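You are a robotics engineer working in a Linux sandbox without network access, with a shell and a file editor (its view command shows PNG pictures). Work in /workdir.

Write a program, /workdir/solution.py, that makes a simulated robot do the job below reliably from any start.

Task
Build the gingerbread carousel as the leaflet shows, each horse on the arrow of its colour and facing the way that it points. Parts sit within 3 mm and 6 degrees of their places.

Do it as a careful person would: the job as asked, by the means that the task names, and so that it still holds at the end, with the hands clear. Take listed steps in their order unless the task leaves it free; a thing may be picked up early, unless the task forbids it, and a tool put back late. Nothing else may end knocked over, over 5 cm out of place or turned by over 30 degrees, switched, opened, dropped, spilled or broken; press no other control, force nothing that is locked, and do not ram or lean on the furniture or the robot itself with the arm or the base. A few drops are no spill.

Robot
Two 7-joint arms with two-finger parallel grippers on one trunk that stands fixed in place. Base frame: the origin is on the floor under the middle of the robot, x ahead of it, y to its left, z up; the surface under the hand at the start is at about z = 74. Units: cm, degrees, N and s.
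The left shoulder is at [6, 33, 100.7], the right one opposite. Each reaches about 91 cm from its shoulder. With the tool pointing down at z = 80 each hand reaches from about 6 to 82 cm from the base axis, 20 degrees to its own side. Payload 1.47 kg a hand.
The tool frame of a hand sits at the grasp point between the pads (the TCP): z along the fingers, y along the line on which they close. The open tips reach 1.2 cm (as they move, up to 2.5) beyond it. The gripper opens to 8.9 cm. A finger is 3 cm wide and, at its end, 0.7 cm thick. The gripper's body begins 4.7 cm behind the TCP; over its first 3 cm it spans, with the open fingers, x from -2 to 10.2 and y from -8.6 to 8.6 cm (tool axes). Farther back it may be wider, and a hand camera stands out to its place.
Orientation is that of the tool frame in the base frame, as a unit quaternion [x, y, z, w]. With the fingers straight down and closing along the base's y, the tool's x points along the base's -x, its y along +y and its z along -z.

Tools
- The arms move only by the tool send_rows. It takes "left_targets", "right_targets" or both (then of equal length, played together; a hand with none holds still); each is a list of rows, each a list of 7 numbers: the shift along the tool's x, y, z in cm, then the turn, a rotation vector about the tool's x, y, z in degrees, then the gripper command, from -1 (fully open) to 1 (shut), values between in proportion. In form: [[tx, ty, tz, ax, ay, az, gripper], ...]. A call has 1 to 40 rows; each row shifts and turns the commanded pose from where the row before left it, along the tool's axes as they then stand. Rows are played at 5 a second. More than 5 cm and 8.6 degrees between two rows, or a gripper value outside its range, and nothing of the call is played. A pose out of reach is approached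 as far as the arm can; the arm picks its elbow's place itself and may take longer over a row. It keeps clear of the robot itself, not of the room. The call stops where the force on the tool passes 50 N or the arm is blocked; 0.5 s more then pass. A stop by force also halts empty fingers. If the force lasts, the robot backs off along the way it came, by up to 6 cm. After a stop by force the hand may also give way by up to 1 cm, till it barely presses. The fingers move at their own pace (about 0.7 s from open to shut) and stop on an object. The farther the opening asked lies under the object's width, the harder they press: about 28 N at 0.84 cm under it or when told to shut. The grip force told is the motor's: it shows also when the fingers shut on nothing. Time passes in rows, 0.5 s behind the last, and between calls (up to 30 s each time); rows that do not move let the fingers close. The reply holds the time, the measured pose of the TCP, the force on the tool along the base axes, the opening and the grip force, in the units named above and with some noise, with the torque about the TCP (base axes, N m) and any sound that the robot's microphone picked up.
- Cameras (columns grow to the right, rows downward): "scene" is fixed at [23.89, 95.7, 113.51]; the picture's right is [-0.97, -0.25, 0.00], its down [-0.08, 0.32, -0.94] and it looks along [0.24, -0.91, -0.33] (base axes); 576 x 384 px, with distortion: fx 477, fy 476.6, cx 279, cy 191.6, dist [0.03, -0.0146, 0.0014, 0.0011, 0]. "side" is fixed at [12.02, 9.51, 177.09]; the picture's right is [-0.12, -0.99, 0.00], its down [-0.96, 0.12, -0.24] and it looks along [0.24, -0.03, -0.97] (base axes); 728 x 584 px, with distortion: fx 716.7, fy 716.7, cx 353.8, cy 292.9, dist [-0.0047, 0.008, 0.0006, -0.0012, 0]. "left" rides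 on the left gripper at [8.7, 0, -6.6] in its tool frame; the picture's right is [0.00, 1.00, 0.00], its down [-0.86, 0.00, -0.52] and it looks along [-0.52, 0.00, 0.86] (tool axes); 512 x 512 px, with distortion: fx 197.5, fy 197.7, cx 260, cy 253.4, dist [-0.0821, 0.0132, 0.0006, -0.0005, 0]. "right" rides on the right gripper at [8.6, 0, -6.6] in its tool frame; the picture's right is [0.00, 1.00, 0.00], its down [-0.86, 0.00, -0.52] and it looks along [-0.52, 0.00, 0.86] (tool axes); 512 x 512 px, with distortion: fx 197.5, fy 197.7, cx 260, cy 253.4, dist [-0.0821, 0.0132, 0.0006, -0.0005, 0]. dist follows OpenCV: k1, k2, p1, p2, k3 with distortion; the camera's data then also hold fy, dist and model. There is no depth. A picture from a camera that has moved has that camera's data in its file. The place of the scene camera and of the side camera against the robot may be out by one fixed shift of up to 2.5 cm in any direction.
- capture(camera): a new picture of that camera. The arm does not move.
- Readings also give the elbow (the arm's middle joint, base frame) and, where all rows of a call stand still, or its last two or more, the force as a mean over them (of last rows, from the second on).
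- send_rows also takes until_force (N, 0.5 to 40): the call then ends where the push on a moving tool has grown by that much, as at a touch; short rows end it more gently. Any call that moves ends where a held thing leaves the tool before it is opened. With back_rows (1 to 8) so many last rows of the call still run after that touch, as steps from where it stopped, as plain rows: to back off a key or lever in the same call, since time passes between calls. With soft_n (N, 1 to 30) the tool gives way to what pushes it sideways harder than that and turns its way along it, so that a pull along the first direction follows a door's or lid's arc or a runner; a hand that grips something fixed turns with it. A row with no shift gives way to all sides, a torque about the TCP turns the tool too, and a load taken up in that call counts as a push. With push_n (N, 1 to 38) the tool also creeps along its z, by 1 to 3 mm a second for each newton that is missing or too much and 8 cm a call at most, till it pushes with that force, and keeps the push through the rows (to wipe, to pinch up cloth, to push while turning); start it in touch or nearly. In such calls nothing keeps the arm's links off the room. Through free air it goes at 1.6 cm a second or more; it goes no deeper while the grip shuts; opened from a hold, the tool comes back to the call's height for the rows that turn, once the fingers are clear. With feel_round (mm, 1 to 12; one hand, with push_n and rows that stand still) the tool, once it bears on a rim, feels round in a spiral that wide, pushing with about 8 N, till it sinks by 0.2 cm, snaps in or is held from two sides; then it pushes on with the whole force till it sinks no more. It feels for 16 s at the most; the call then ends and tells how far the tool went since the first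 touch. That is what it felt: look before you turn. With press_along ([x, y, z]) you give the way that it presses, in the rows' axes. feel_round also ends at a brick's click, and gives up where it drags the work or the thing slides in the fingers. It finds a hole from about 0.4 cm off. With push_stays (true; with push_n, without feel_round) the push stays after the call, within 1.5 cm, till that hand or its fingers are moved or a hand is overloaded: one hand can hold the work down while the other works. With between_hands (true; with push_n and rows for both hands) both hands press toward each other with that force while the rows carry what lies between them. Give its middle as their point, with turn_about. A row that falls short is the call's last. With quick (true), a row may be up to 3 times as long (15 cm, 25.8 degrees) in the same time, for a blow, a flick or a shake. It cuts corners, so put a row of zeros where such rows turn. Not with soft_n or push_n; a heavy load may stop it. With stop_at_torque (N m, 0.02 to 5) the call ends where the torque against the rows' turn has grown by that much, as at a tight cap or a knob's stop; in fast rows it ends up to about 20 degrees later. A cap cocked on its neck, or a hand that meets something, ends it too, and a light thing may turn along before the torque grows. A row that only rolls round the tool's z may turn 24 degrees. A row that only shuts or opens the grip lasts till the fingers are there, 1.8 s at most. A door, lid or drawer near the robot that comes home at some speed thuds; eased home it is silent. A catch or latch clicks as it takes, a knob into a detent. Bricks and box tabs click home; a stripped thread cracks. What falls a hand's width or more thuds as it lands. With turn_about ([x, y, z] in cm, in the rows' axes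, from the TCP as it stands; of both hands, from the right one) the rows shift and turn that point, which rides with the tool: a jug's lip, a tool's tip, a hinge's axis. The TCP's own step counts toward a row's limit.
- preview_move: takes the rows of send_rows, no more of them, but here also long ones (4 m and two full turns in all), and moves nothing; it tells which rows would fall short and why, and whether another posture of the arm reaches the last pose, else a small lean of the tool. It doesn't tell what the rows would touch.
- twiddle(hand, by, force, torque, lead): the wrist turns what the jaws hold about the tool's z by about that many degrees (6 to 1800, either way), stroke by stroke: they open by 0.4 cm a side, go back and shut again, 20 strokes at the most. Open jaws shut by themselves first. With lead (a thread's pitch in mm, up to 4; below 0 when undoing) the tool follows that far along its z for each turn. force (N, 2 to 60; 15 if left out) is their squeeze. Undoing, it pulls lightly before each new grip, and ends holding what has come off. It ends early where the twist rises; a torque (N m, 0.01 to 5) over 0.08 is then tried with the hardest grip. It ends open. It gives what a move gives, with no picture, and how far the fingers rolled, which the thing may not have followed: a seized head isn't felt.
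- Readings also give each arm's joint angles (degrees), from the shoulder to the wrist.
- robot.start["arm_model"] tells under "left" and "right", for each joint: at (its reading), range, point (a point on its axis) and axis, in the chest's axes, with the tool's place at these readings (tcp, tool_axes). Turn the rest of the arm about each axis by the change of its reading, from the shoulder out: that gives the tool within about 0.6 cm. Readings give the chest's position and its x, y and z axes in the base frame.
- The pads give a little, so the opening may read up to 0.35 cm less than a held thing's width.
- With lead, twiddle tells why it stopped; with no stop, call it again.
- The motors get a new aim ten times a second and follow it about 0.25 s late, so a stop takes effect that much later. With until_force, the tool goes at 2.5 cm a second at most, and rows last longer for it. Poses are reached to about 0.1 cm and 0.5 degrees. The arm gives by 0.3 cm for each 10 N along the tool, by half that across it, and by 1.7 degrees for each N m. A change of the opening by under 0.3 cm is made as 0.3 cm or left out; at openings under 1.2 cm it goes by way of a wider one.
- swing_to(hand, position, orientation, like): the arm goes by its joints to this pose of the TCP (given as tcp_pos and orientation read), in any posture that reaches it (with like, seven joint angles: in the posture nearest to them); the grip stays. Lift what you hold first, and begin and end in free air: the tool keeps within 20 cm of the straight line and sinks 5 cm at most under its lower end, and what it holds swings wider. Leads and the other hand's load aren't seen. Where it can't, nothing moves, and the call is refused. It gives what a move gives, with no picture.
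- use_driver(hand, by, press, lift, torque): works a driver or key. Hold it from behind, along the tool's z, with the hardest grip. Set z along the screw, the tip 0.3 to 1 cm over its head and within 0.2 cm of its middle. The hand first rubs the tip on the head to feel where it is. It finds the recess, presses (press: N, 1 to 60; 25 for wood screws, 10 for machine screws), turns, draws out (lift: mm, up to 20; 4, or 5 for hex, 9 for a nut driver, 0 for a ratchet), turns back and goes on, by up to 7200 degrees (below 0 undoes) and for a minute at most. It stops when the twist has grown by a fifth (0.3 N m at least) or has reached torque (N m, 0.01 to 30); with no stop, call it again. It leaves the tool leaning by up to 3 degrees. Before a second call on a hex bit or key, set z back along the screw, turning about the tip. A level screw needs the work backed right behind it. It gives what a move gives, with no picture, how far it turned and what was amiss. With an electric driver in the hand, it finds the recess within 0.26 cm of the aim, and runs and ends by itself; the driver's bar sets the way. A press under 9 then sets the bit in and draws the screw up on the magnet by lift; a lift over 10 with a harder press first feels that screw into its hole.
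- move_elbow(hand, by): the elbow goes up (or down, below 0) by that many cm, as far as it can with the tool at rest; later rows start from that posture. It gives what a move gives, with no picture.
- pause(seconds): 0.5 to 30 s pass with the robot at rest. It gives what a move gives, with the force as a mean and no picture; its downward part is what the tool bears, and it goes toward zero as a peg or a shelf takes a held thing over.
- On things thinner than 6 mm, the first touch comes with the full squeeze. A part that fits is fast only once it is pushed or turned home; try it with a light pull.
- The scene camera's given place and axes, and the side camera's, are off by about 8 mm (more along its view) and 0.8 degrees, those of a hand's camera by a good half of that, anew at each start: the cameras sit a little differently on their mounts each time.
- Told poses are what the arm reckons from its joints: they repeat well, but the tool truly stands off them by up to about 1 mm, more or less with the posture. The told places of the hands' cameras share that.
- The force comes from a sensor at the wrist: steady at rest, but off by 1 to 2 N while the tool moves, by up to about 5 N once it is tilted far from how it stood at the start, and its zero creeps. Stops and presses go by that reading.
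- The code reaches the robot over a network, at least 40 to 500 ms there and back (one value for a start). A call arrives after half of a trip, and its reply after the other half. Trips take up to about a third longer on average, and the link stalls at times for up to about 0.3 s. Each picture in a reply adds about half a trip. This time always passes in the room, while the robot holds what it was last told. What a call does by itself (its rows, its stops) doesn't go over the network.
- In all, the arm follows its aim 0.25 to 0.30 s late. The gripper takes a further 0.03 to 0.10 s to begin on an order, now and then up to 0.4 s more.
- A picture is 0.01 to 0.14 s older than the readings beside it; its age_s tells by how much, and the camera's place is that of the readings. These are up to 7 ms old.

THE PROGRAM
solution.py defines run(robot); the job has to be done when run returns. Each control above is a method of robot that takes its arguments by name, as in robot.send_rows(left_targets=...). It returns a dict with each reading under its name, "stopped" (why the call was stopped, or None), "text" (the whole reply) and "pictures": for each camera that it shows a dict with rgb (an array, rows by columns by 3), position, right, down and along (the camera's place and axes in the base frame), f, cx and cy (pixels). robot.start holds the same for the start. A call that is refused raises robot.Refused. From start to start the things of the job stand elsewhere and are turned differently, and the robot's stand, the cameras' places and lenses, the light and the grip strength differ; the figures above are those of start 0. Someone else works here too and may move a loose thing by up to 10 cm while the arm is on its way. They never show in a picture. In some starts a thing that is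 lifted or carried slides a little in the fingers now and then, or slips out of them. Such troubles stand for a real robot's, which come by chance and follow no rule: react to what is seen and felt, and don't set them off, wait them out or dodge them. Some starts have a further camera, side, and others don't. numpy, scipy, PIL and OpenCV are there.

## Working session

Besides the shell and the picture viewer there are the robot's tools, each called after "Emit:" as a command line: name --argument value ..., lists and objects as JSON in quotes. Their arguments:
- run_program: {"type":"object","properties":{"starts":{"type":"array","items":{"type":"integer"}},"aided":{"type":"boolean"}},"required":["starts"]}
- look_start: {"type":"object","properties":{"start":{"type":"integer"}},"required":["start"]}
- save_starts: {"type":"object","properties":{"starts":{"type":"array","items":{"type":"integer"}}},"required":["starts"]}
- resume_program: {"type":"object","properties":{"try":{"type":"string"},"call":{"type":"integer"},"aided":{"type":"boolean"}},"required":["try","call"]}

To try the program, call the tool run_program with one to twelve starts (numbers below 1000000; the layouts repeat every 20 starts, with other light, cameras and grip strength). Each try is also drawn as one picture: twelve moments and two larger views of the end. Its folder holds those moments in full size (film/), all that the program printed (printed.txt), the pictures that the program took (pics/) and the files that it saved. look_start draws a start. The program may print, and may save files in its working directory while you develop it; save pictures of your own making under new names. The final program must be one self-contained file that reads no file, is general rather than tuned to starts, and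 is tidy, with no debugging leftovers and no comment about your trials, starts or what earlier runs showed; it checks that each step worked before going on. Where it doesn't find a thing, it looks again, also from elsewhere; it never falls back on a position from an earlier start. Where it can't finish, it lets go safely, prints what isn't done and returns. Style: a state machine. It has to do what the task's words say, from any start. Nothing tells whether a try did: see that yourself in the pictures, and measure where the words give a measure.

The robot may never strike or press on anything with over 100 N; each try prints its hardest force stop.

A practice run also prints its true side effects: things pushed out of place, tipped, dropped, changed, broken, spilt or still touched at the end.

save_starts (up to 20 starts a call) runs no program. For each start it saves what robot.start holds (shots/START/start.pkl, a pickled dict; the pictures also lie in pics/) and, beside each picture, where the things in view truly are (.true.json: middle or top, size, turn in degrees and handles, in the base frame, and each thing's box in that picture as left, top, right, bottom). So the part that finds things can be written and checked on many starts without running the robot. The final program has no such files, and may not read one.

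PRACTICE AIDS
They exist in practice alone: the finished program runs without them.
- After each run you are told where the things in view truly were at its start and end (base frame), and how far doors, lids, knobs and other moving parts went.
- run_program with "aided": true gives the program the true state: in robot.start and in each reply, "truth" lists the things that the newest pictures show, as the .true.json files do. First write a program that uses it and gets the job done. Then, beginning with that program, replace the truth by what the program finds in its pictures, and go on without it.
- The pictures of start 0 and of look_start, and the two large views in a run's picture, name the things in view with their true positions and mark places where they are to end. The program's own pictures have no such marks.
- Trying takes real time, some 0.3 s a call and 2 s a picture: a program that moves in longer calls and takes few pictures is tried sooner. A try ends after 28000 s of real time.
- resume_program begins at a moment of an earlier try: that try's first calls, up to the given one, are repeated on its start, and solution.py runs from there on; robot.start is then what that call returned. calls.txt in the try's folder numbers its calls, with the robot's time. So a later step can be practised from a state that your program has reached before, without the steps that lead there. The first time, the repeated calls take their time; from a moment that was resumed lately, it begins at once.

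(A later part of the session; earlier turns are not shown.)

```bash
cd /workdir && cat src/a_head.py src/b_models.py
```

```text
"""Builds the gingerbread carousel.

Each hand camera is first calibrated on the carousel's base. Every part is then found by its
colours, measured by fitting a solid model to the edges in the pictures, gripped lightly, measured
again in the fingers and lowered into its seat under a force guard. Units: cm, degrees, N.
"""
import cv2
import numpy as np
from scipy.ndimage import gaussian_filter1d, map_coordinates
from scipy.optimize import least_squares
from scipy.spatial import ConvexHull
from scipy.spatial.transform import Rotation


# ---------------------------------------------------------------------------------- geometry

def pose(place=(0, 0, 0), rotation=None):
    """A 4 x 4 rigid transform."""
    T = np.eye(4)
    T[:3, 3] = place
    if rotation is not None:
        T[:3, :3] = rotation.as_matrix()
    return T


def turn(axes, *angles):
    return pose(rotation=Rotation.from_euler(axes, angles if len(angles) > 1 else angles[0], degrees=True))


def upright(place, yaw=0.0):
    return pose(place) @ turn('z', yaw)


def pointing_down(place, yaw, pitch=0.0, roll=0.0):
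    """A tool pose with the fingers down and the camera's side toward yaw."""
    return upright(place, yaw) @ turn('XYX', 180, -pitch, roll)


def step(six):
    """The transform of a shift (cm) and a rotation vector (degrees)."""
    return pose(six[:3], Rotation.from_rotvec(six[3:], degrees=True))


def unstep(T):
    return np.r_[T[:3, 3], Rotation.from_matrix(T[:3, :3]).as_rotvec(degrees=True)]


def inverse(T):
    return np.linalg.inv(T)


def apply(T, points):
    return np.asarray(points, float) @ T[:3, :3].T + T[:3, 3]


def shifted(T, by):
    return pose(by) @ T


def raised(T, by):
    return shifted(T, (0, 0, by))


def yaw_of(T):
    return np.degrees(np.arctan2(T[1, 0], T[0, 0]))


def tilt_of(T):
    return np.degrees(np.arccos(min(1.0, abs(T[2, 2]))))


def wrap(angle):
    return (angle + 180) % 360 - 180


def apart(A, B):
    """The level distance between two poses."""
    return np.linalg.norm(A[:2, 3] - B[:2, 3])


def unit(vectors):
    return vectors / np.linalg.norm(vectors, axis=-1, keepdims=True)


def lattice(*axes):
    return np.stack(np.meshgrid(*axes, indexing='ij'), -1).reshape(-1, len(axes))


def span(reach, pitch):
    count = int(round(reach / pitch))
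    return np.arange(-count, count + 1) * pitch


class Solid:
    """A convex piece of a model. Its colour may be None (any); a mute piece only hides others."""

    def __init__(self, colour, points, mute=False):
        hull = ConvexHull(points)
        facet, corner = np.nonzero(hull.neighbors > np.arange(len(hull.neighbors))[:, None])
        self.colour, self.mute = colour, mute
        self.points = hull.points[hull.vertices]
        self.centre = self.points.mean(0)
        self.radius = np.linalg.norm(self.points - self.centre, axis=1).max()
        self.facets = hull.equations
        self.planes = np.unique(hull.equations.round(6), axis=0)
        self.sides = np.c_[facet, hull.neighbors[facet, corner]]
        self.ends = hull.points[hull.simplices[facet[:, None], (corner[:, None] + [1, 2]) % 3]]

    def outline(self, eye, spacing):
        """Points along the silhouette seen from eye, and the outward directions across the view."""
        facing = self.facets[:, :3] @ eye + self.facets[:, 3] > 0
        ends = self.ends[facing[self.sides[:, 0]] != facing[self.sides[:, 1]]]
        if not len(ends):
            return np.zeros((0, 3)), np.zeros((0, 3))
        across = np.cross(ends[:, 1] - ends[:, 0], unit(ends.mean(1) - eye))
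        lengths = np.linalg.norm(across, axis=1)
        total = np.cumsum(lengths)
        marks = np.arange(spacing / 2, total[-1], spacing)
        which = np.searchsorted(total, marks)
        share = ((total[which] - marks) / lengths[which])[:, None]
        points = ends[which, 0] * share + ends[which, 1] * (1 - share)
        outward = unit(across[which])
        return points, outward * np.sign(np.sum(outward * (points - self.centre), 1))[:, None]

    def ranges(self, eye, rays):
        """How far each ray from eye runs till it meets the piece (inf if it misses)."""
        ranges = np.full(len(rays), np.inf)
        near = np.linalg.norm(np.cross(rays, self.centre - eye), axis=1) < self.radius
        slope = rays[near] @ self.planes[:, :3].T + 1e-12
        crossing = -(self.planes[:, :3] @ eye + self.planes[:, 3]) / slope
        enter = np.where(slope < 0, crossing, 0).max(1, initial=0)
        leave = np.where(slope > 0, crossing, np.inf).min(1)
        ranges[near] = np.where(enter < leave, enter, np.inf)
        return ranges


def lathe(profile, at=(0, 0), sides=32):
    """The corners of a body of revolution with the given (radius, height) profile."""
    angles = (np.arange(sides) + 0.5) * 2 * np.pi / sides
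    return [(at[0] + r * np.cos(a), at[1] + r * np.sin(a), z) for r, z in profile for a in angles]


def disc(radius, low, high, at=(0, 0), sides=32):
    return lathe([(radius, low), (radius, high)], at, sides)


def slab(outline, thickness):
    """The corners of an upright plate with the given (x, z) outline."""
    return [(x, y, z) for x, z in outline for y in (-thickness / 2, thickness / 2)]


def box(xs, ys, zs):
    return lattice(xs, ys, zs)


# ---------------------------------------------------------------------------- the kit's parts

ARROW_COLOURS = ('yellow', 'purple', 'pink', 'blue', 'green')
HOLES = [turn('z', 72 * k) @ pose((7.8, 0, 0)) for k in range(5)]
SLOTS = [turn('z', 72 * k + 36) @ upright((6.4, 0, 0), 90) for k in range(5)]


def base_model(colours):
    """The base, with its origin in the middle of its top."""
    model = [Solid('brown', disc(9.4, -1.5, 0), mute=True), Solid(None, disc(1.84, 0, 0.002))]
    for hole, slot, colour in zip(HOLES, SLOTS, colours):
        head = [(x, y, z) for x, y in ((1.8, -1.5), (1.8, 1.5), (3.22, 0)) for z in (0, 0.066)]
        model += [Solid('dark', disc(0.52, 0, 0.002, hole[:2, 3], 16)),
                  Solid(colour, apply(slot, box((-1.92, 1.8), (-1.11, 1.11), (0, 0.066)))),
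                  Solid(colour, apply(slot, head)),
                  Solid('dark', apply(slot, box((-1.53, 1.53), (-0.43, 0.43), (0.066, 0.068))))]
    return model


def horse_model(colour):
    """A horse that faces +x, with its origin under the middle of its foot."""
    dough = [
        [(-1.3, 0), (1.3, 0), (1.48, 0.2), (1.48, 1.93), (-1.48, 1.93), (-1.48, 0.2)],
        [(-1.46, 1.93), (-0.95, 1.93), (-0.76, 3.0), (-1.43, 2.73)],
        [(-1.43, 2.73), (-0.76, 3.0), (-1.83, 3.53)],
        [(0.61, 1.93), (1.22, 1.93), (1.22, 3.0), (0.61, 3.0)],
        [(1.75, 2.43), (2.02, 2.55), (1.88, 3.5), (1.55, 3.7), (1.55, 3.03)],
        [(-0.76, 3.0), (-0.1, 2.88), (1.55, 3.03), (1.55, 4.24), (-1.52, 4.24), (-1.83, 3.53)],
        [(-2.5, 3.0), (-2.35, 2.96), (-1.83, 3.53), (-1.52, 4.24), (-2.11, 4.38), (-2.5, 3.66)],
        [(0.47, 4.24), (1.55, 4.24), (1.88, 5.57), (1.73, 6.0), (1.48, 5.8), (0.8, 5.2)],
        [(1.55, 4.65), (2.36, 4.26), (2.51, 4.6), (2.25, 5.12), (1.88, 5.57), (1.5, 5.2)]]
    icing = [[(-1.11, 4.4), (0.45, 4.38), (0.43, 4.26), (-1.1, 4.26)],
             [(-1.1, 4.26), (0.43, 4.26), (0.3, 3.48), (-0.4, 3.15), (-1.01, 3.46)],
             [(0.45, 4.55), (0.8, 4.48), (1.07, 5.03), (0.72, 5.43)],
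             [(1.07, 5.03), (1.55, 5.46), (1.42, 5.85), (0.72, 5.43)]]
    return [Solid('brown', slab(part, 0.8)) for part in dough] + [Solid(colour, slab(part, 0.9)) for part in icing]


def star_model():
    """The star in the x-z plane, with its origin at the end of its pin."""
    corners = [((0.83 if k % 2 else 1.67) * np.sin(k * np.pi / 5), 3.6 + (0.83 if k % 2 else 1.67) * np.cos(k * np.pi / 5))
               for k in range(10)]
    rays = [[corners[k - 1], corners[k], corners[k + 1], (0, 3.6)] for k in range(0, 10, 2)]
    return [Solid('yellow', slab(ray, 0.8)) for ray in rays] + [Solid(None, disc(0.225, 0, 2.8, sides=12))]


def piping(start, end):
    """A line of white icing on the roof, between two (radius, angle) places."""
    a, b = (radius * np.array([np.cos(np.radians(angle)), np.sin(np.radians(angle))]) for radius, angle in (start, end))
    side = 0.1 * unit(b - a)[::-1] * [1, -1]
    return Solid('white', [(*corner, z) for corner in (a - side, a + side, b - side, b + side) for z in (0.85, 0.99)])


def roof_model():
    """The roof, with its origin in the middle of its underside."""
    model = [Solid('brown', disc(9.5, 0, 0.85, sides=72)), Solid('brown', disc(2.0, 0.85, 2.45)), Solid(None, disc(0.7, 2.45, 2.452))]
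    model += [Solid(None, disc(0.65, 0.85, 0.852, hole[:2, 3], 20)) for hole in HOLES]
    model += [piping((3.0, angle), (6.18, angle)) for angle in range(0, 360, 72)]
    return model + [piping((9.21, angle), (8.9, angle + half)) for angle in range(0, 360, 18) for half in (-9, 9)]


def column_model():
    model = [Solid('tan', lathe([(1.68, 0), (1.8, 0.15), (1.8, 2.55)]))]
    for ring in 2.68 + 1.53 * np.arange(5):
        model += [Solid('white', disc(1.91, ring - 0.125, ring + 0.125)), Solid('tan', disc(1.8, ring + 0.125, min(ring + 1.405, 9.6)))]
    return model + [Solid('tan', lathe([(0.55, 9.6), (0.55, 10.3), (0.3, 10.8)], sides=16))]


def stripe_patch(start, first):
    """An eighth of a turn of a stick's red spiral, which rises by 4.5 cm a turn from the angle start."""
    return Solid('red', [apply(turn('z', start + angle), (0.503, 0, np.clip(angle / 80 + side, 0.15, 11.45)))
                         for angle in first + np.array([0, 22.5, 45]) for side in (-0.38, 0.38)])


STICK = [Solid('candy', lathe([(0.35, 0), (0.5, 0.15), (0.5, 11.45), (0.35, 11.6)], sides=16))]
STRIPED_STICK = STICK + [stripe_patch(start, first) for start in (0, 180) for first in np.arange(11.25, 900, 45)]
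GUMDROP = [Solid('green', lathe([(1.11, 0), (1.11, 1.2), (0.87, 1.85), (0.4, 2.14), (0.05, 2.19)]))]
CONE = [Solid('tan', lathe([(2.6, 0), (2.6, 1.9), (2.41, 2.45), (0.7, 5.74)])), Solid('dark', disc(0.28, 5.74, 5.742, sides=12))]
STAR, ROOF, COLUMN = star_model(), roof_model(), column_model()

# Plainer shapes for the search, in the colours that the parts blur to from afar.
PLAIN_STICK = [Solid('striped', disc(0.49, 0, 11.6, sides=12))]
PLAIN_COLUMN = [Solid('wafer', disc(1.85, 0, 9.6))]
PLAIN_ROOF = [Solid('brown', disc(8.9, 0.75, 0.85)), Solid('brown', disc(2.0, 0.85, 2.45))]
PLAIN_ROOF += [Solid('white', disc(0.65, 0.85, 0.852, hole[:2, 3], 12)) for hole in HOLES]


def finger_reach(opening):
    """How far the fingertips lie beyond the TCP."""
    return float(np.interp(opening, [1, 4, 7, 8.9], [2.5, 2.3, 1.85, 1.2]))


def hand_model(opening):
    """The gripper and its camera in the tool frame."""
    tip, half = finger_reach(opening), opening / 2
    model = [box((-3, 3.4), (-5.8, 5.8), (-20, -5.2)), box((-6, -3), (-2, 2), (-14, -7.3))]
    for side in (-1, 1):
        link = [(half + 0.2, tip - 4), (half + 1.5, tip - 4), (5.8 + 0.32 * opening, tip - 6.5), (5.8, -5.5), (1.2, -5.5)]
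        model += [box((-1.52, 1.52), (side * half, side * (half + 0.72)), (tip - 3.9, tip)),
                  box((-0.95, 0.95), (side * half, side * (half + 1.45)), (tip - 4.2, tip - 0.8)),
                  [(x, side * y, z) for x in (-1.35, 1.35) for y, z in link]]
    return [Solid('dark', points) for points in model]
```

```bash
cd /workdir && cat src/c_vision.py
```

```text
# ------------------------------------------------------------------------------------ vision

# Hue (middle, half width) and the least and greatest saturation of each colour.
COLOURS = {
    'brown': (22, 8, 0.52, 1.1), 'tan': (35, 6, 0.49, 0.8), 'wafer': (34, 6, 0.25, 0.8), 'yellow': (52, 12, 0.40, 1.1),
    'green': (125, 35, 0.27, 1.1), 'blue': (213, 25, 0.30, 1.1), 'purple': (275, 28, 0.25, 1.1),
    'pink': (333, 20, 0.25, 0.66), 'red': (0, 13, 0.40, 1.1), 'white': (0, 360, -1, 0.25),
}


def ramp(values, width):
    return np.clip(0.5 + values / width, 0, 1)


def colour_cast(rgb):
    """The tint that the camera gives to white, from the palest of the picture's bright places."""
    pixels = cv2.resize(rgb[:300], None, fx=0.25, fy=0.25, interpolation=cv2.INTER_AREA).reshape(-1, 3) + 1
    value = pixels.max(1)
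    pixels = pixels[(value >= min(np.percentile(value, 40), 200)) & (value < 255)]
    paleness = pixels.min(1) / pixels.max(1)
    pixels = pixels[paleness >= np.percentile(paleness, 75)]
    return np.median(pixels / pixels.mean(1, keepdims=True), axis=0)


class View:
    """One picture. mount is the camera's true pose against the one that the robot tells."""

    def __init__(self, picture, mount=np.eye(4), offset=(0, 0, 0), cast=None):
        axes = np.c_[picture['right'], picture['down'], picture['along']]
        self.told = pose(np.add(picture['position'], offset), Rotation.from_matrix(axes))
        self.pose = self.told @ mount
        self.focal = np.array([picture['f'], picture.get('fy', picture['f'])])
        self.middle = np.array([picture['cx'], picture['cy']])
        self.distortion = picture.get('dist', np.zeros(5))
        rgb = np.asarray(picture['rgb'], np.float32)
        self.cast = colour_cast(rgb) if cast is None else cast
        self.rgb = (rgb / self.cast * 215 / np.percentile(rgb.max(2), 88)).astype(np.float32)
        self.masks, self.others, self.open_rows = {}, [], len(self.rgb)

    @property
    def eye(self):
        return self.pose[:3, 3]

    def project(self, points):
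        local = (points - self.eye) @ self.pose[:3, :3]
        x, y = np.moveaxis(local[..., :2] / np.maximum(local[..., 2:], 1e-3), -1, 0)
        k1, k2, p1, p2, k3 = self.distortion
        r = np.minimum(x * x + y * y, 5.0)
        gain = 1 + r * (k1 + r * (k2 + r * k3))
        bent = np.stack([x * gain + 2 * p1 * x * y + p2 * (r + 2 * x * x),
                         y * gain + 2 * p2 * x * y + p1 * (r + 2 * y * y)], -1)
        return bent * self.focal + self.middle

    def shows(self, pixels, margin=4):
        return np.all((pixels > margin) & (pixels < np.array(self.rgb.shape[1::-1]) - 1 - margin), -1)

    def mask(self, colour):
        """How well each pixel has the colour, from 0 to 1."""
        if colour not in self.masks:
            hsv = cv2.cvtColor(cv2.GaussianBlur(self.rgb, (0, 0), 0.6) / 255, cv2.COLOR_RGB2HSV)
            hue, saturation, value = np.moveaxis(hsv, -1, 0)
            if colour == 'dark':
                mask = ramp(0.27 - value, 0.2)
            elif colour == 'striped':
                red, green, blue = np.moveaxis(cv2.GaussianBlur(self.rgb, (0, 0), 1.2) + 25, -1, 0)
                mask = ramp(np.log(red * blue / green ** 2) - 0.06, 0.08) * ramp(red / blue - 1.05, 0.1) * ramp(25 - abs(wrap(hue)), 10)
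            elif colour == 'candy':
                mask = np.maximum(self.mask('red'), self.mask('white'))
            else:
                middle, half, least, most = COLOURS[colour]
                mask = (ramp(half - abs(wrap(hue - middle)), 0.5 * half) * ramp(saturation - least, 0.12)
                        * ramp(most - saturation, 0.12) * ramp(value - (0.25 if colour == 'white' else 0.08), 0.08))
            self.masks[colour] = mask.astype(np.float32)
        return self.masks[colour]

    def match(self, colours, pixels):
        """How well pixels[i] (any shape) have colours[i]; 0.5 where the colour is None."""
        result = np.full(pixels.shape[:-1], 0.5)
        for colour in set(colours) - {None}:
            rows = colours == colour
            result[rows] = sample(self.mask(colour), pixels[rows])
        return result


def sample(image, pixels):
    return map_coordinates(image, [pixels[..., 1], pixels[..., 0]], order=1)


def first_hit(model, eye, rays):
    """For each ray, the index of the first piece of the model that it meets (-1: none), and how far."""
    ranges = np.array([piece.ranges(eye, rays) for piece in model] + [np.full(len(rays), 1e6)])
    index = ranges.argmin(0)
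    return np.where(index == len(model), -1, index), ranges.min(0)


class Contour:
    """The edges of a model that a view should show, in the model's frame.

    others lists further (model, pose) pairs that may stand in the way.
    """

    def __init__(self, view, model, T, others=(), spacing=1.5):
        eye = apply(inverse(T), view.eye)
        self.view, self.pixel = view, np.linalg.norm(eye - model[0].centre) / view.focal[0]
        lines = [(i, *piece.outline(eye, spacing * self.pixel)) for i, piece in enumerate(model) if not piece.mute]
        owner = np.concatenate([np.full(len(points), i) for i, points, _ in lines])
        points, outward = (np.vstack([line[k] for line in lines]) for k in (1, 2))
        colours = np.array([piece.colour for piece in model] + ['none'], object)
        depth = np.linalg.norm(points - eye, axis=1)
        inner, _ = first_hit(model, eye, unit(points - 0.7 * self.pixel * outward - eye))
        keep = (inner == owner) & view.shows(view.project(apply(T, points)))
        probes = unit(points + 0.7 * self.pixel * outward - eye)
        outer, outer_depth = first_hit(model, eye, probes)
        keep &= (colours[outer] != colours[owner]) & (outer_depth > depth - 1.0)
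        for other, U in [*others, *view.others]:
            for side in (-2, 2):
                rays = unit(apply(inverse(U) @ T, points + side * self.pixel * outward) - apply(inverse(U), view.eye))
                keep &= first_hit(other, apply(inverse(U), view.eye), rays)[1] > depth - 0.3
        self.points, self.outward, self.colours = points[keep], outward[keep], colours[owner][keep]

    def contrast(self, poses, margin=1.5):
        """For each pose, the sum over the edges of how much more of their colour lies inside than outside."""
        sides = self.points[:, None] + np.array([-1, 1])[:, None] * margin * self.pixel * self.outward[:, None]
        world = np.einsum('nsj,pij->nspi', sides, poses[:, :3, :3]) + poses[:, :3, 3]
        match = self.view.match(self.colours, self.view.project(world))
        return (match[:, 0] - match[:, 1]).sum(0)

    def seek(self, T, reach):
        """Finds the picture's edge near each point, within reach pixels along the normal."""
        view = self.view
        start = view.project(apply(T, self.points))
        tangent = np.cross(self.outward, unit(self.points - apply(inverse(T), view.eye)))
        along = unit(view.project(apply(T, self.points + 0.01 * tangent)) - start)
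        self.normal = along[:, ::-1] * [1, -1]
        self.normal *= np.sign(np.sum(self.normal * (view.project(apply(T, self.points + 0.01 * self.outward)) - start), 1))[:, None]
        offsets = span(reach + 2, 0.25)
        line = start[:, None] + offsets[:, None] * self.normal[:, None]
        strip = line[:, :, None] + np.array([-0.8, 0, 0.8])[:, None] * along[:, None, None]
        rgb = np.stack([sample(view.rgb[..., c], strip) for c in range(3)], -1)
        across = gaussian_filter1d(rgb.mean(2), 2.4, axis=1, order=1, mode='nearest') * 4
        sideways = gaussian_filter1d(rgb[:, :, 2] - rgb[:, :, 0], 2.4, axis=1, mode='nearest') / 1.6
        strength = np.linalg.norm(across, axis=2)
        match = view.match(self.colours, line)
        merit = (strength - np.linalg.norm(sideways, axis=2))[:, 6:-6]
        merit *= (0.3 + match[:, :-12]) * (1.3 - match[:, 12:]) * np.exp(-0.5 * (offsets[6:-6] / (reach + 0.5)) ** 2)
        before, peak, after = strength[:, 5:-7], strength[:, 6:-6], strength[:, 7:-5]
        merit *= (peak >= before) & (peak >= after)
        best = np.arange(len(merit)), merit.argmax(1)
        a, b, c = before[best], peak[best], after[best]
        offset = offsets[6:-6][best[1]] + 0.25 * np.clip((a - c) / (2 * (a - 2 * b + c) - 1e-9), -1, 1)
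        self.found = start + offset[:, None] * self.normal
        self.weight = np.clip(merit[best] / 8, 0, 1) * (b > 3)

    def errors(self, T):
        return np.sum((self.view.project(apply(T, self.points)) - self.found) * self.normal, 1)


class Fit:
    """A pose of a model, refined till its edges lie on those of the views.

    slack says how far (cm, degrees) the truth may lie from the guess, along and about the axes of
    pivot (the model's own if left out); 0 holds a freedom fixed. support is the share of the
    model's edges that were met.
    """
    NOISE, SWELL = 0.6, 0.04    # the scatter of edges (pixels), and how much too fat or thin (cm) a model may be

    def __init__(self, views, model, guess, slack, others=(), pivot=None, reaches=(3, 2, 1.5)):
        pivot = guess if pivot is None else pivot
        slack, change, rest = np.r_[slack, self.SWELL], np.zeros(7), inverse(pivot) @ guess
        free = np.flatnonzero(slack)
        for reach in reaches:
            contours = [Contour(view, model, pivot @ step(change[:6]) @ rest, others) for view in views]
            for contour in contours:
                contour.seek(pivot @ step(change[:6]) @ rest, reach)
            weight = np.concatenate([contour.weight for contour in contours])

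            def errors(x):
                return np.concatenate([contour.errors(pivot @ step(x[:6]) @ rest) + x[6] / contour.pixel for contour in contours])

            for scale in (reach / 2, reach / 3, reach / 4, reach / 4):
                error = errors(change)
                slope = np.array([errors(change + 0.01 * np.eye(7)[k]) - error for k in free]).T / 0.01
                trust = weight / (1 + (error / scale) ** 2) / self.NOISE ** 2
                information = slope.T @ (slope * trust[:, None]) + np.diag(slack[free] ** -2)
                change[free] -= np.linalg.solve(information, slope.T @ (trust * error) + change[free] / slack[free] ** 2)
        self.pose, self.change, self.contours, self.count = pivot @ step(change[:6]) @ rest, change, contours, len(weight)
        self.spread = np.linalg.inv(information)[:-1, :-1]
        self.support = float(np.sum(np.sqrt(weight) * (abs(errors(change)) < 0.8)) / max(self.count, 12))


def best_pose(views, model, guess, changes, others=(), pivot=None, margin=1.5):
    """Of the changes to guess, the one whose outline best parts the model's colours, and its score (1 at most)."""
    pivot = guess if pivot is None else pivot
    moves = np.tile(np.eye(4), (len(changes), 1, 1))
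    moves[:, :3, :3], moves[:, :3, 3] = Rotation.from_rotvec(changes[:, 3:], degrees=True).as_matrix(), changes[:, :3]
    poses = pivot @ moves @ inverse(pivot) @ guess
    contours = [Contour(view, model, guess, others, spacing=2.5) for view in views]
    scores = sum(contour.contrast(poses, margin) for contour in contours)
    return poses[scores.argmax()], float(scores.max() / max(10, sum(len(contour.points) for contour in contours)))


def level_changes(reach, pitch, yaws=(0,)):
    return lattice(span(reach, pitch), span(reach, pitch), [0], [0], [0], yaws)


GRID_X, GRID_Y = np.arange(12, 80, 0.4), np.arange(-70, 70, 0.4)


def likely_places(views, marks, height, spacing):
    """Places on the table, best first, where the views show a thing's marks.

    A mark is (colour, height over the thing's origin, radius of a ring, share of it in that colour);
    a share below 0 counts against the place.
    """
    total, seen = 0, 0
    for view in views:
        score, inside = 0, True
        for colour, z, radius, share in marks:
            pixels = view.project(lattice(GRID_X, GRID_Y, [height + z])).reshape(len(GRID_X), len(GRID_Y), 2)
            ring = abs(np.hypot(*np.meshgrid(*[span(radius + 0.8, 0.4)] * 2)) - radius) < 0.25 + 0.11 * radius
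            score += np.minimum(cv2.filter2D(sample(view.mask(colour), pixels), -1, ring / ring.sum()) / share, 1.5)
            inside &= view.shows(pixels) & (pixels[..., 1] < view.open_rows)
        total, seen = total + inside * np.minimum(score / sum(mark[3] > 0 for mark in marks), 1.2), seen + inside
    score = cv2.GaussianBlur(total / (seen + 0.3), (0, 0), 0.7)
    places = []
    while score.max() > 0.25 and len(places) < 14:
        i, j = np.unravel_index(score.argmax(), score.shape)
        places.append(np.array([GRID_X[i], GRID_Y[j], height]))
        score[np.hypot(GRID_X[:, None] - GRID_X[i], GRID_Y - GRID_Y[j]) < spacing] = 0
    return places


def arrow_ring(view, place):
    """How far (cm) the arrows round a place are from an even ring, the base's pose, and their colours in order.

    The base's x axis runs through the first hole after the green arrow.
    """
    ground = lattice(span(10, 0.2), span(10, 0.2), [0])
    ground = place + ground[np.linalg.norm(ground, axis=1) < 10]
    weights = np.array([sample(view.mask(colour), view.project(ground)) > 0.7 for colour in ARROW_COLOURS])
    if weights.sum(1).min() < 40:
        return np.inf, None, None
    spots = np.array([np.median(ground[weight], axis=0) for weight in weights])
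    centre = spots.mean(0)
    angles = np.degrees(np.arctan2(*(spots - centre).T[1::-1]))
    order = np.argsort((angles - angles[ARROW_COLOURS.index('green')] - 1) % 360)
    offsets = angles[order] - 72 * np.arange(5) - 40
    base = upright(centre, offsets[0] + wrap(offsets - offsets[0]).mean())
    misses = [np.linalg.norm(apply(base @ slot, (0.45, 0, 0)) - spot) for slot, spot in zip(SLOTS, spots[order])]
    return np.mean(misses), base, [ARROW_COLOURS[k] for k in order]


def calibrate(views, base):
    """The camera's mount and the base's pose that explain where each view sees the base.

    Each view comes with the base's pose as fitted in that view alone.
    """
    def errors(x):
        mount, T = step(x[:6]), upright(x[6:9], x[9])
        rows = [x[:6] / [0.5, 0.5, 0.5, 0.5, 0.5, 0.5]]
        for view, fit in views:
            seen = view.told @ mount @ inverse(view.pose) @ fit.pose
            spread = fit.spread + np.diag([0.03] * 3 + [0.06] * 3) ** 2
            rows.append(np.linalg.solve(np.linalg.cholesky(spread), unstep(inverse(seen) @ T)))
        return np.concatenate(rows)

    result = least_squares(errors, np.r_[np.zeros(6), base[:3, 3], yaw_of(base)], loss='soft_l1', f_scale=2.0)
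    return step(result.x[:6]), upright(result.x[6:9], result.x[9]), np.sqrt(np.mean(result.fun[6:] ** 2))
```

```bash
cd /workdir && cat src/d_motion.py
```

```text
# ------------------------------------------------------------------------------------ motion

FULL_OPENING = 8.9
CAMERA = np.array([8.7, 0, -6.6])       # in the tool frame


class Mishap(Exception):
    """The job can't be finished."""


def joint_chain(model, angles):
    """The elbow's place and the tool's pose, in the chest's frame, at these joint angles."""
    axes = unit(np.array(model['axis'], float))
    turns = Rotation.from_rotvec(axes * (np.asarray(angles) - model['at'])[:, None], degrees=True).as_matrix()
    R, shift, joints = np.eye(3), np.zeros(3), []
    for point, joint_turn in zip(np.array(model['point'], float), turns):
        joints.append(R @ point + shift)
        shift, R = shift + R @ (point - joint_turn @ point), R @ joint_turn
    return joints[3], R @ model['tcp'] + shift, R @ np.array(model['tool_axes']).T


class Arm:
    """One arm with its gripper and camera. readings is shared by both arms."""

    def __init__(self, robot, side, readings):
        self.robot, self.side, self.readings = robot, side, readings
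        self.sign = 1 if side == 'left' else -1
        self.model = robot.start['arm_model'][side]
        self.chest = np.array(readings['chest position'], float)
        self.shoulder = pose(self.chest + self.model['point'][1])
        self.mount, self.cast = np.eye(4), None
        self.offset, self.eye_offset = np.zeros(3), np.zeros(3)     # what the told places of the TCP and the camera lack
        self.aim = self.tool
        self.asked = FULL_OPENING

    @property
    def tool(self):
        return pose(self.readings[self.side + '_tcp_pos'] + self.offset, Rotation.from_quat(self.readings[self.side + '_orientation']))

    @property
    def opening(self):
        return self.readings[self.side + '_opening']

    @property
    def squeeze(self):
        return self.readings[self.side + '_grip_force']

    @property
    def force(self):
        return np.array(self.readings[self.side + '_force'])

    def heading(self, T):
        offset = T[:2, 3] - self.shoulder[:2, 3]
        return np.degrees(np.arctan2(offset[1], offset[0]))

    def note(self, reply):
        """Keeps a reply's readings. True if its move ran to the end."""
        self.readings.update(reply)
        if 'heard: crash' in reply['text']:
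            raise Mishap('something broke')
        miss = unstep(inverse(self.aim) @ self.tool)
        if reply['stopped'] or np.linalg.norm(miss[:3]) > 0.6 or np.linalg.norm(miss[3:]) > 2.5:
            self.aim = self.tool
            return False
        return True

    def posture(self, goal):
        """Joint angles for the pose, with the elbow up and no farther out than the shoulder."""
        heading = self.heading(goal)
        usual = np.array([-self.sign * heading, 0, 0, 115, 0, 65, -self.sign * np.clip(wrap(heading - yaw_of(goal)), -165, 165)])
        low, high = np.array(self.model['range'], float).T + [[3], [-3]]
        low[0], high[0] = -85, 85

        def errors(angles):
            elbow, place, axes = joint_chain(self.model, angles)
            twist = Rotation.from_matrix(goal[:3, :3].T @ axes).as_rotvec()
            outward = max(0, self.sign * (elbow[1] - self.model['point'][1][1]) + 3) if self.side == 'right' else 0
            return np.r_[place + self.chest - goal[:3, 3], 30 * twist, 0.002 * (angles - usual)[[0, 2]], 0.15 * outward]

        return least_squares(errors, np.clip(usual, low + 1, high - 1), bounds=(low, high)).x

    def farthest(self, height):
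        """How far from the shoulder the TCP can stand at this height with the fingers down."""
        return 7.6 + np.sqrt(max(63 ** 2 - (height + 24.7 - self.shoulder[2, 3]) ** 2, 0))

    def within_reach(self, T):
        """T, or the nearest place at its height that the arm reaches."""
        way, reach = (T - self.shoulder)[:3, 3] * [1, 1, 0], apart(T, self.shoulder)
        return shifted(T, way * (np.clip(reach, 22, self.farthest(T[2, 3])) / reach - 1))

    def level_way(self, start, goal, pace):
        """Legs from start to goal on which the wrist turns the way that keeps it within its range."""
        first, last = (self.heading(T) + wrap(yaw_of(T) - self.heading(T)) for T in (start, goal))
        return [(pointing_down((start[:3, 3] + goal[:3, 3]) / 2, (first + last) / 2), pace), (goal, pace)]

    def swing(self, goal):
        """Goes through free air, by the joints if the robot finds a way."""
        try:
            reply = self.robot.swing_to(hand=self.side, position=(goal[:3, 3] - self.offset).tolist(), like=self.posture(goal).tolist(),
                                        orientation=Rotation.from_matrix(goal[:3, :3]).as_quat().tolist())
        except self.robot.Refused:
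            return self.move(*self.level_way(self.aim, goal, 3))
        self.aim = goal
        return self.note(reply)

    def move(self, *legs, **guards):
        """Goes along straight lines and settles; each leg is a (pose, cm per row) pair. True if nothing stopped it."""
        rows, jaws = [], 1 - 2 * self.asked / FULL_OPENING
        for goal, pace in legs:
            start = self.aim
            shift, twist = goal[:3, 3] - start[:3, 3], unstep(inverse(start) @ goal)[3:]
            count = int(np.ceil(max(np.linalg.norm(shift) / pace, np.linalg.norm(twist) / 8, 1)))
            for k in range(count):
                axes = (start @ step(np.r_[0, 0, 0, twist * k / count]))[:3, :3]
                rows.append([*(axes.T @ shift / count), *(twist / count), jaws])
            self.aim = goal
        return self.send(rows + [[0] * 6 + [jaws]], **guards)

    def send(self, rows, **guards):
        for first in range(0, len(rows), 40):
            reply = self.robot.send_rows(**{self.side + '_targets': np.array(rows[first:first + 40]).tolist()}, **guards)
            if reply['stopped']:
                break
        return self.note(reply)

    def grip(self, *openings):
        """Takes the jaws to these openings, one after the other."""
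        self.asked = openings[-1]
        self.send([[0] * 6 + [1 - 2 * opening / FULL_OPENING] for opening in openings])

    def pinch(self, width, under, force):
        """Shuts on a brittle thing till it is held with this force. False if nothing is there.

        The jaws press hard once they are asked for a millimetre less than a rigid thing's width. Short
        of that their force varies from one shutting to the next, so they try till it is enough.
        """
        self.grip(width + 0.02)
        for attempt in range(12):
            if self.squeeze >= force * (1 if attempt < 8 else 0.6):
                return True
            if self.squeeze > 0.6:
                width = max(width, self.opening - 0.03)
            self.grip(width + 0.5, width - under)
        return False

    def look(self):
        view = View(self.robot.capture(camera=self.side)['pictures'][self.side], self.mount, self.eye_offset, self.cast)
        view.tool, view.open_rows = self.tool, 0.6 * len(view.rgb)
        view.others = [(hand_model(self.opening), view.tool)]
        return view

    def adopt(self, views, mount, shift):
        """Takes on a calibration, and makes the told places of the TCP agree with those of the camera."""
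        terms = np.vstack([np.c_[view.tool[:3, :3], np.eye(3)] for view in views] + [np.c_[np.zeros((3, 3)), 0.3 * np.eye(3)]])
        gaps = np.concatenate([view.told[:3, 3] - view.tool[:3, 3] for view in views] + [np.zeros(3)])
        self.mount, self.cast = mount, np.median([view.cast for view in views], axis=0)
        self.eye_offset, self.offset = shift, shift + np.linalg.lstsq(terms, gaps, rcond=None)[0][3:]
        self.aim = shifted(self.aim, self.offset)

    def lower(self, goal, pace, force):
        """Goes to goal under a force guard. True if it got there, False if it was stopped twice at one height."""
        height = None
        while not self.move((goal, pace), until_force=force):
            if self.tool[2, 3] < goal[2, 3] + 0.12:
                break
            if height is not None and height - self.tool[2, 3] < 0.15:
                return False
            height = self.tool[2, 3]
        return True
```

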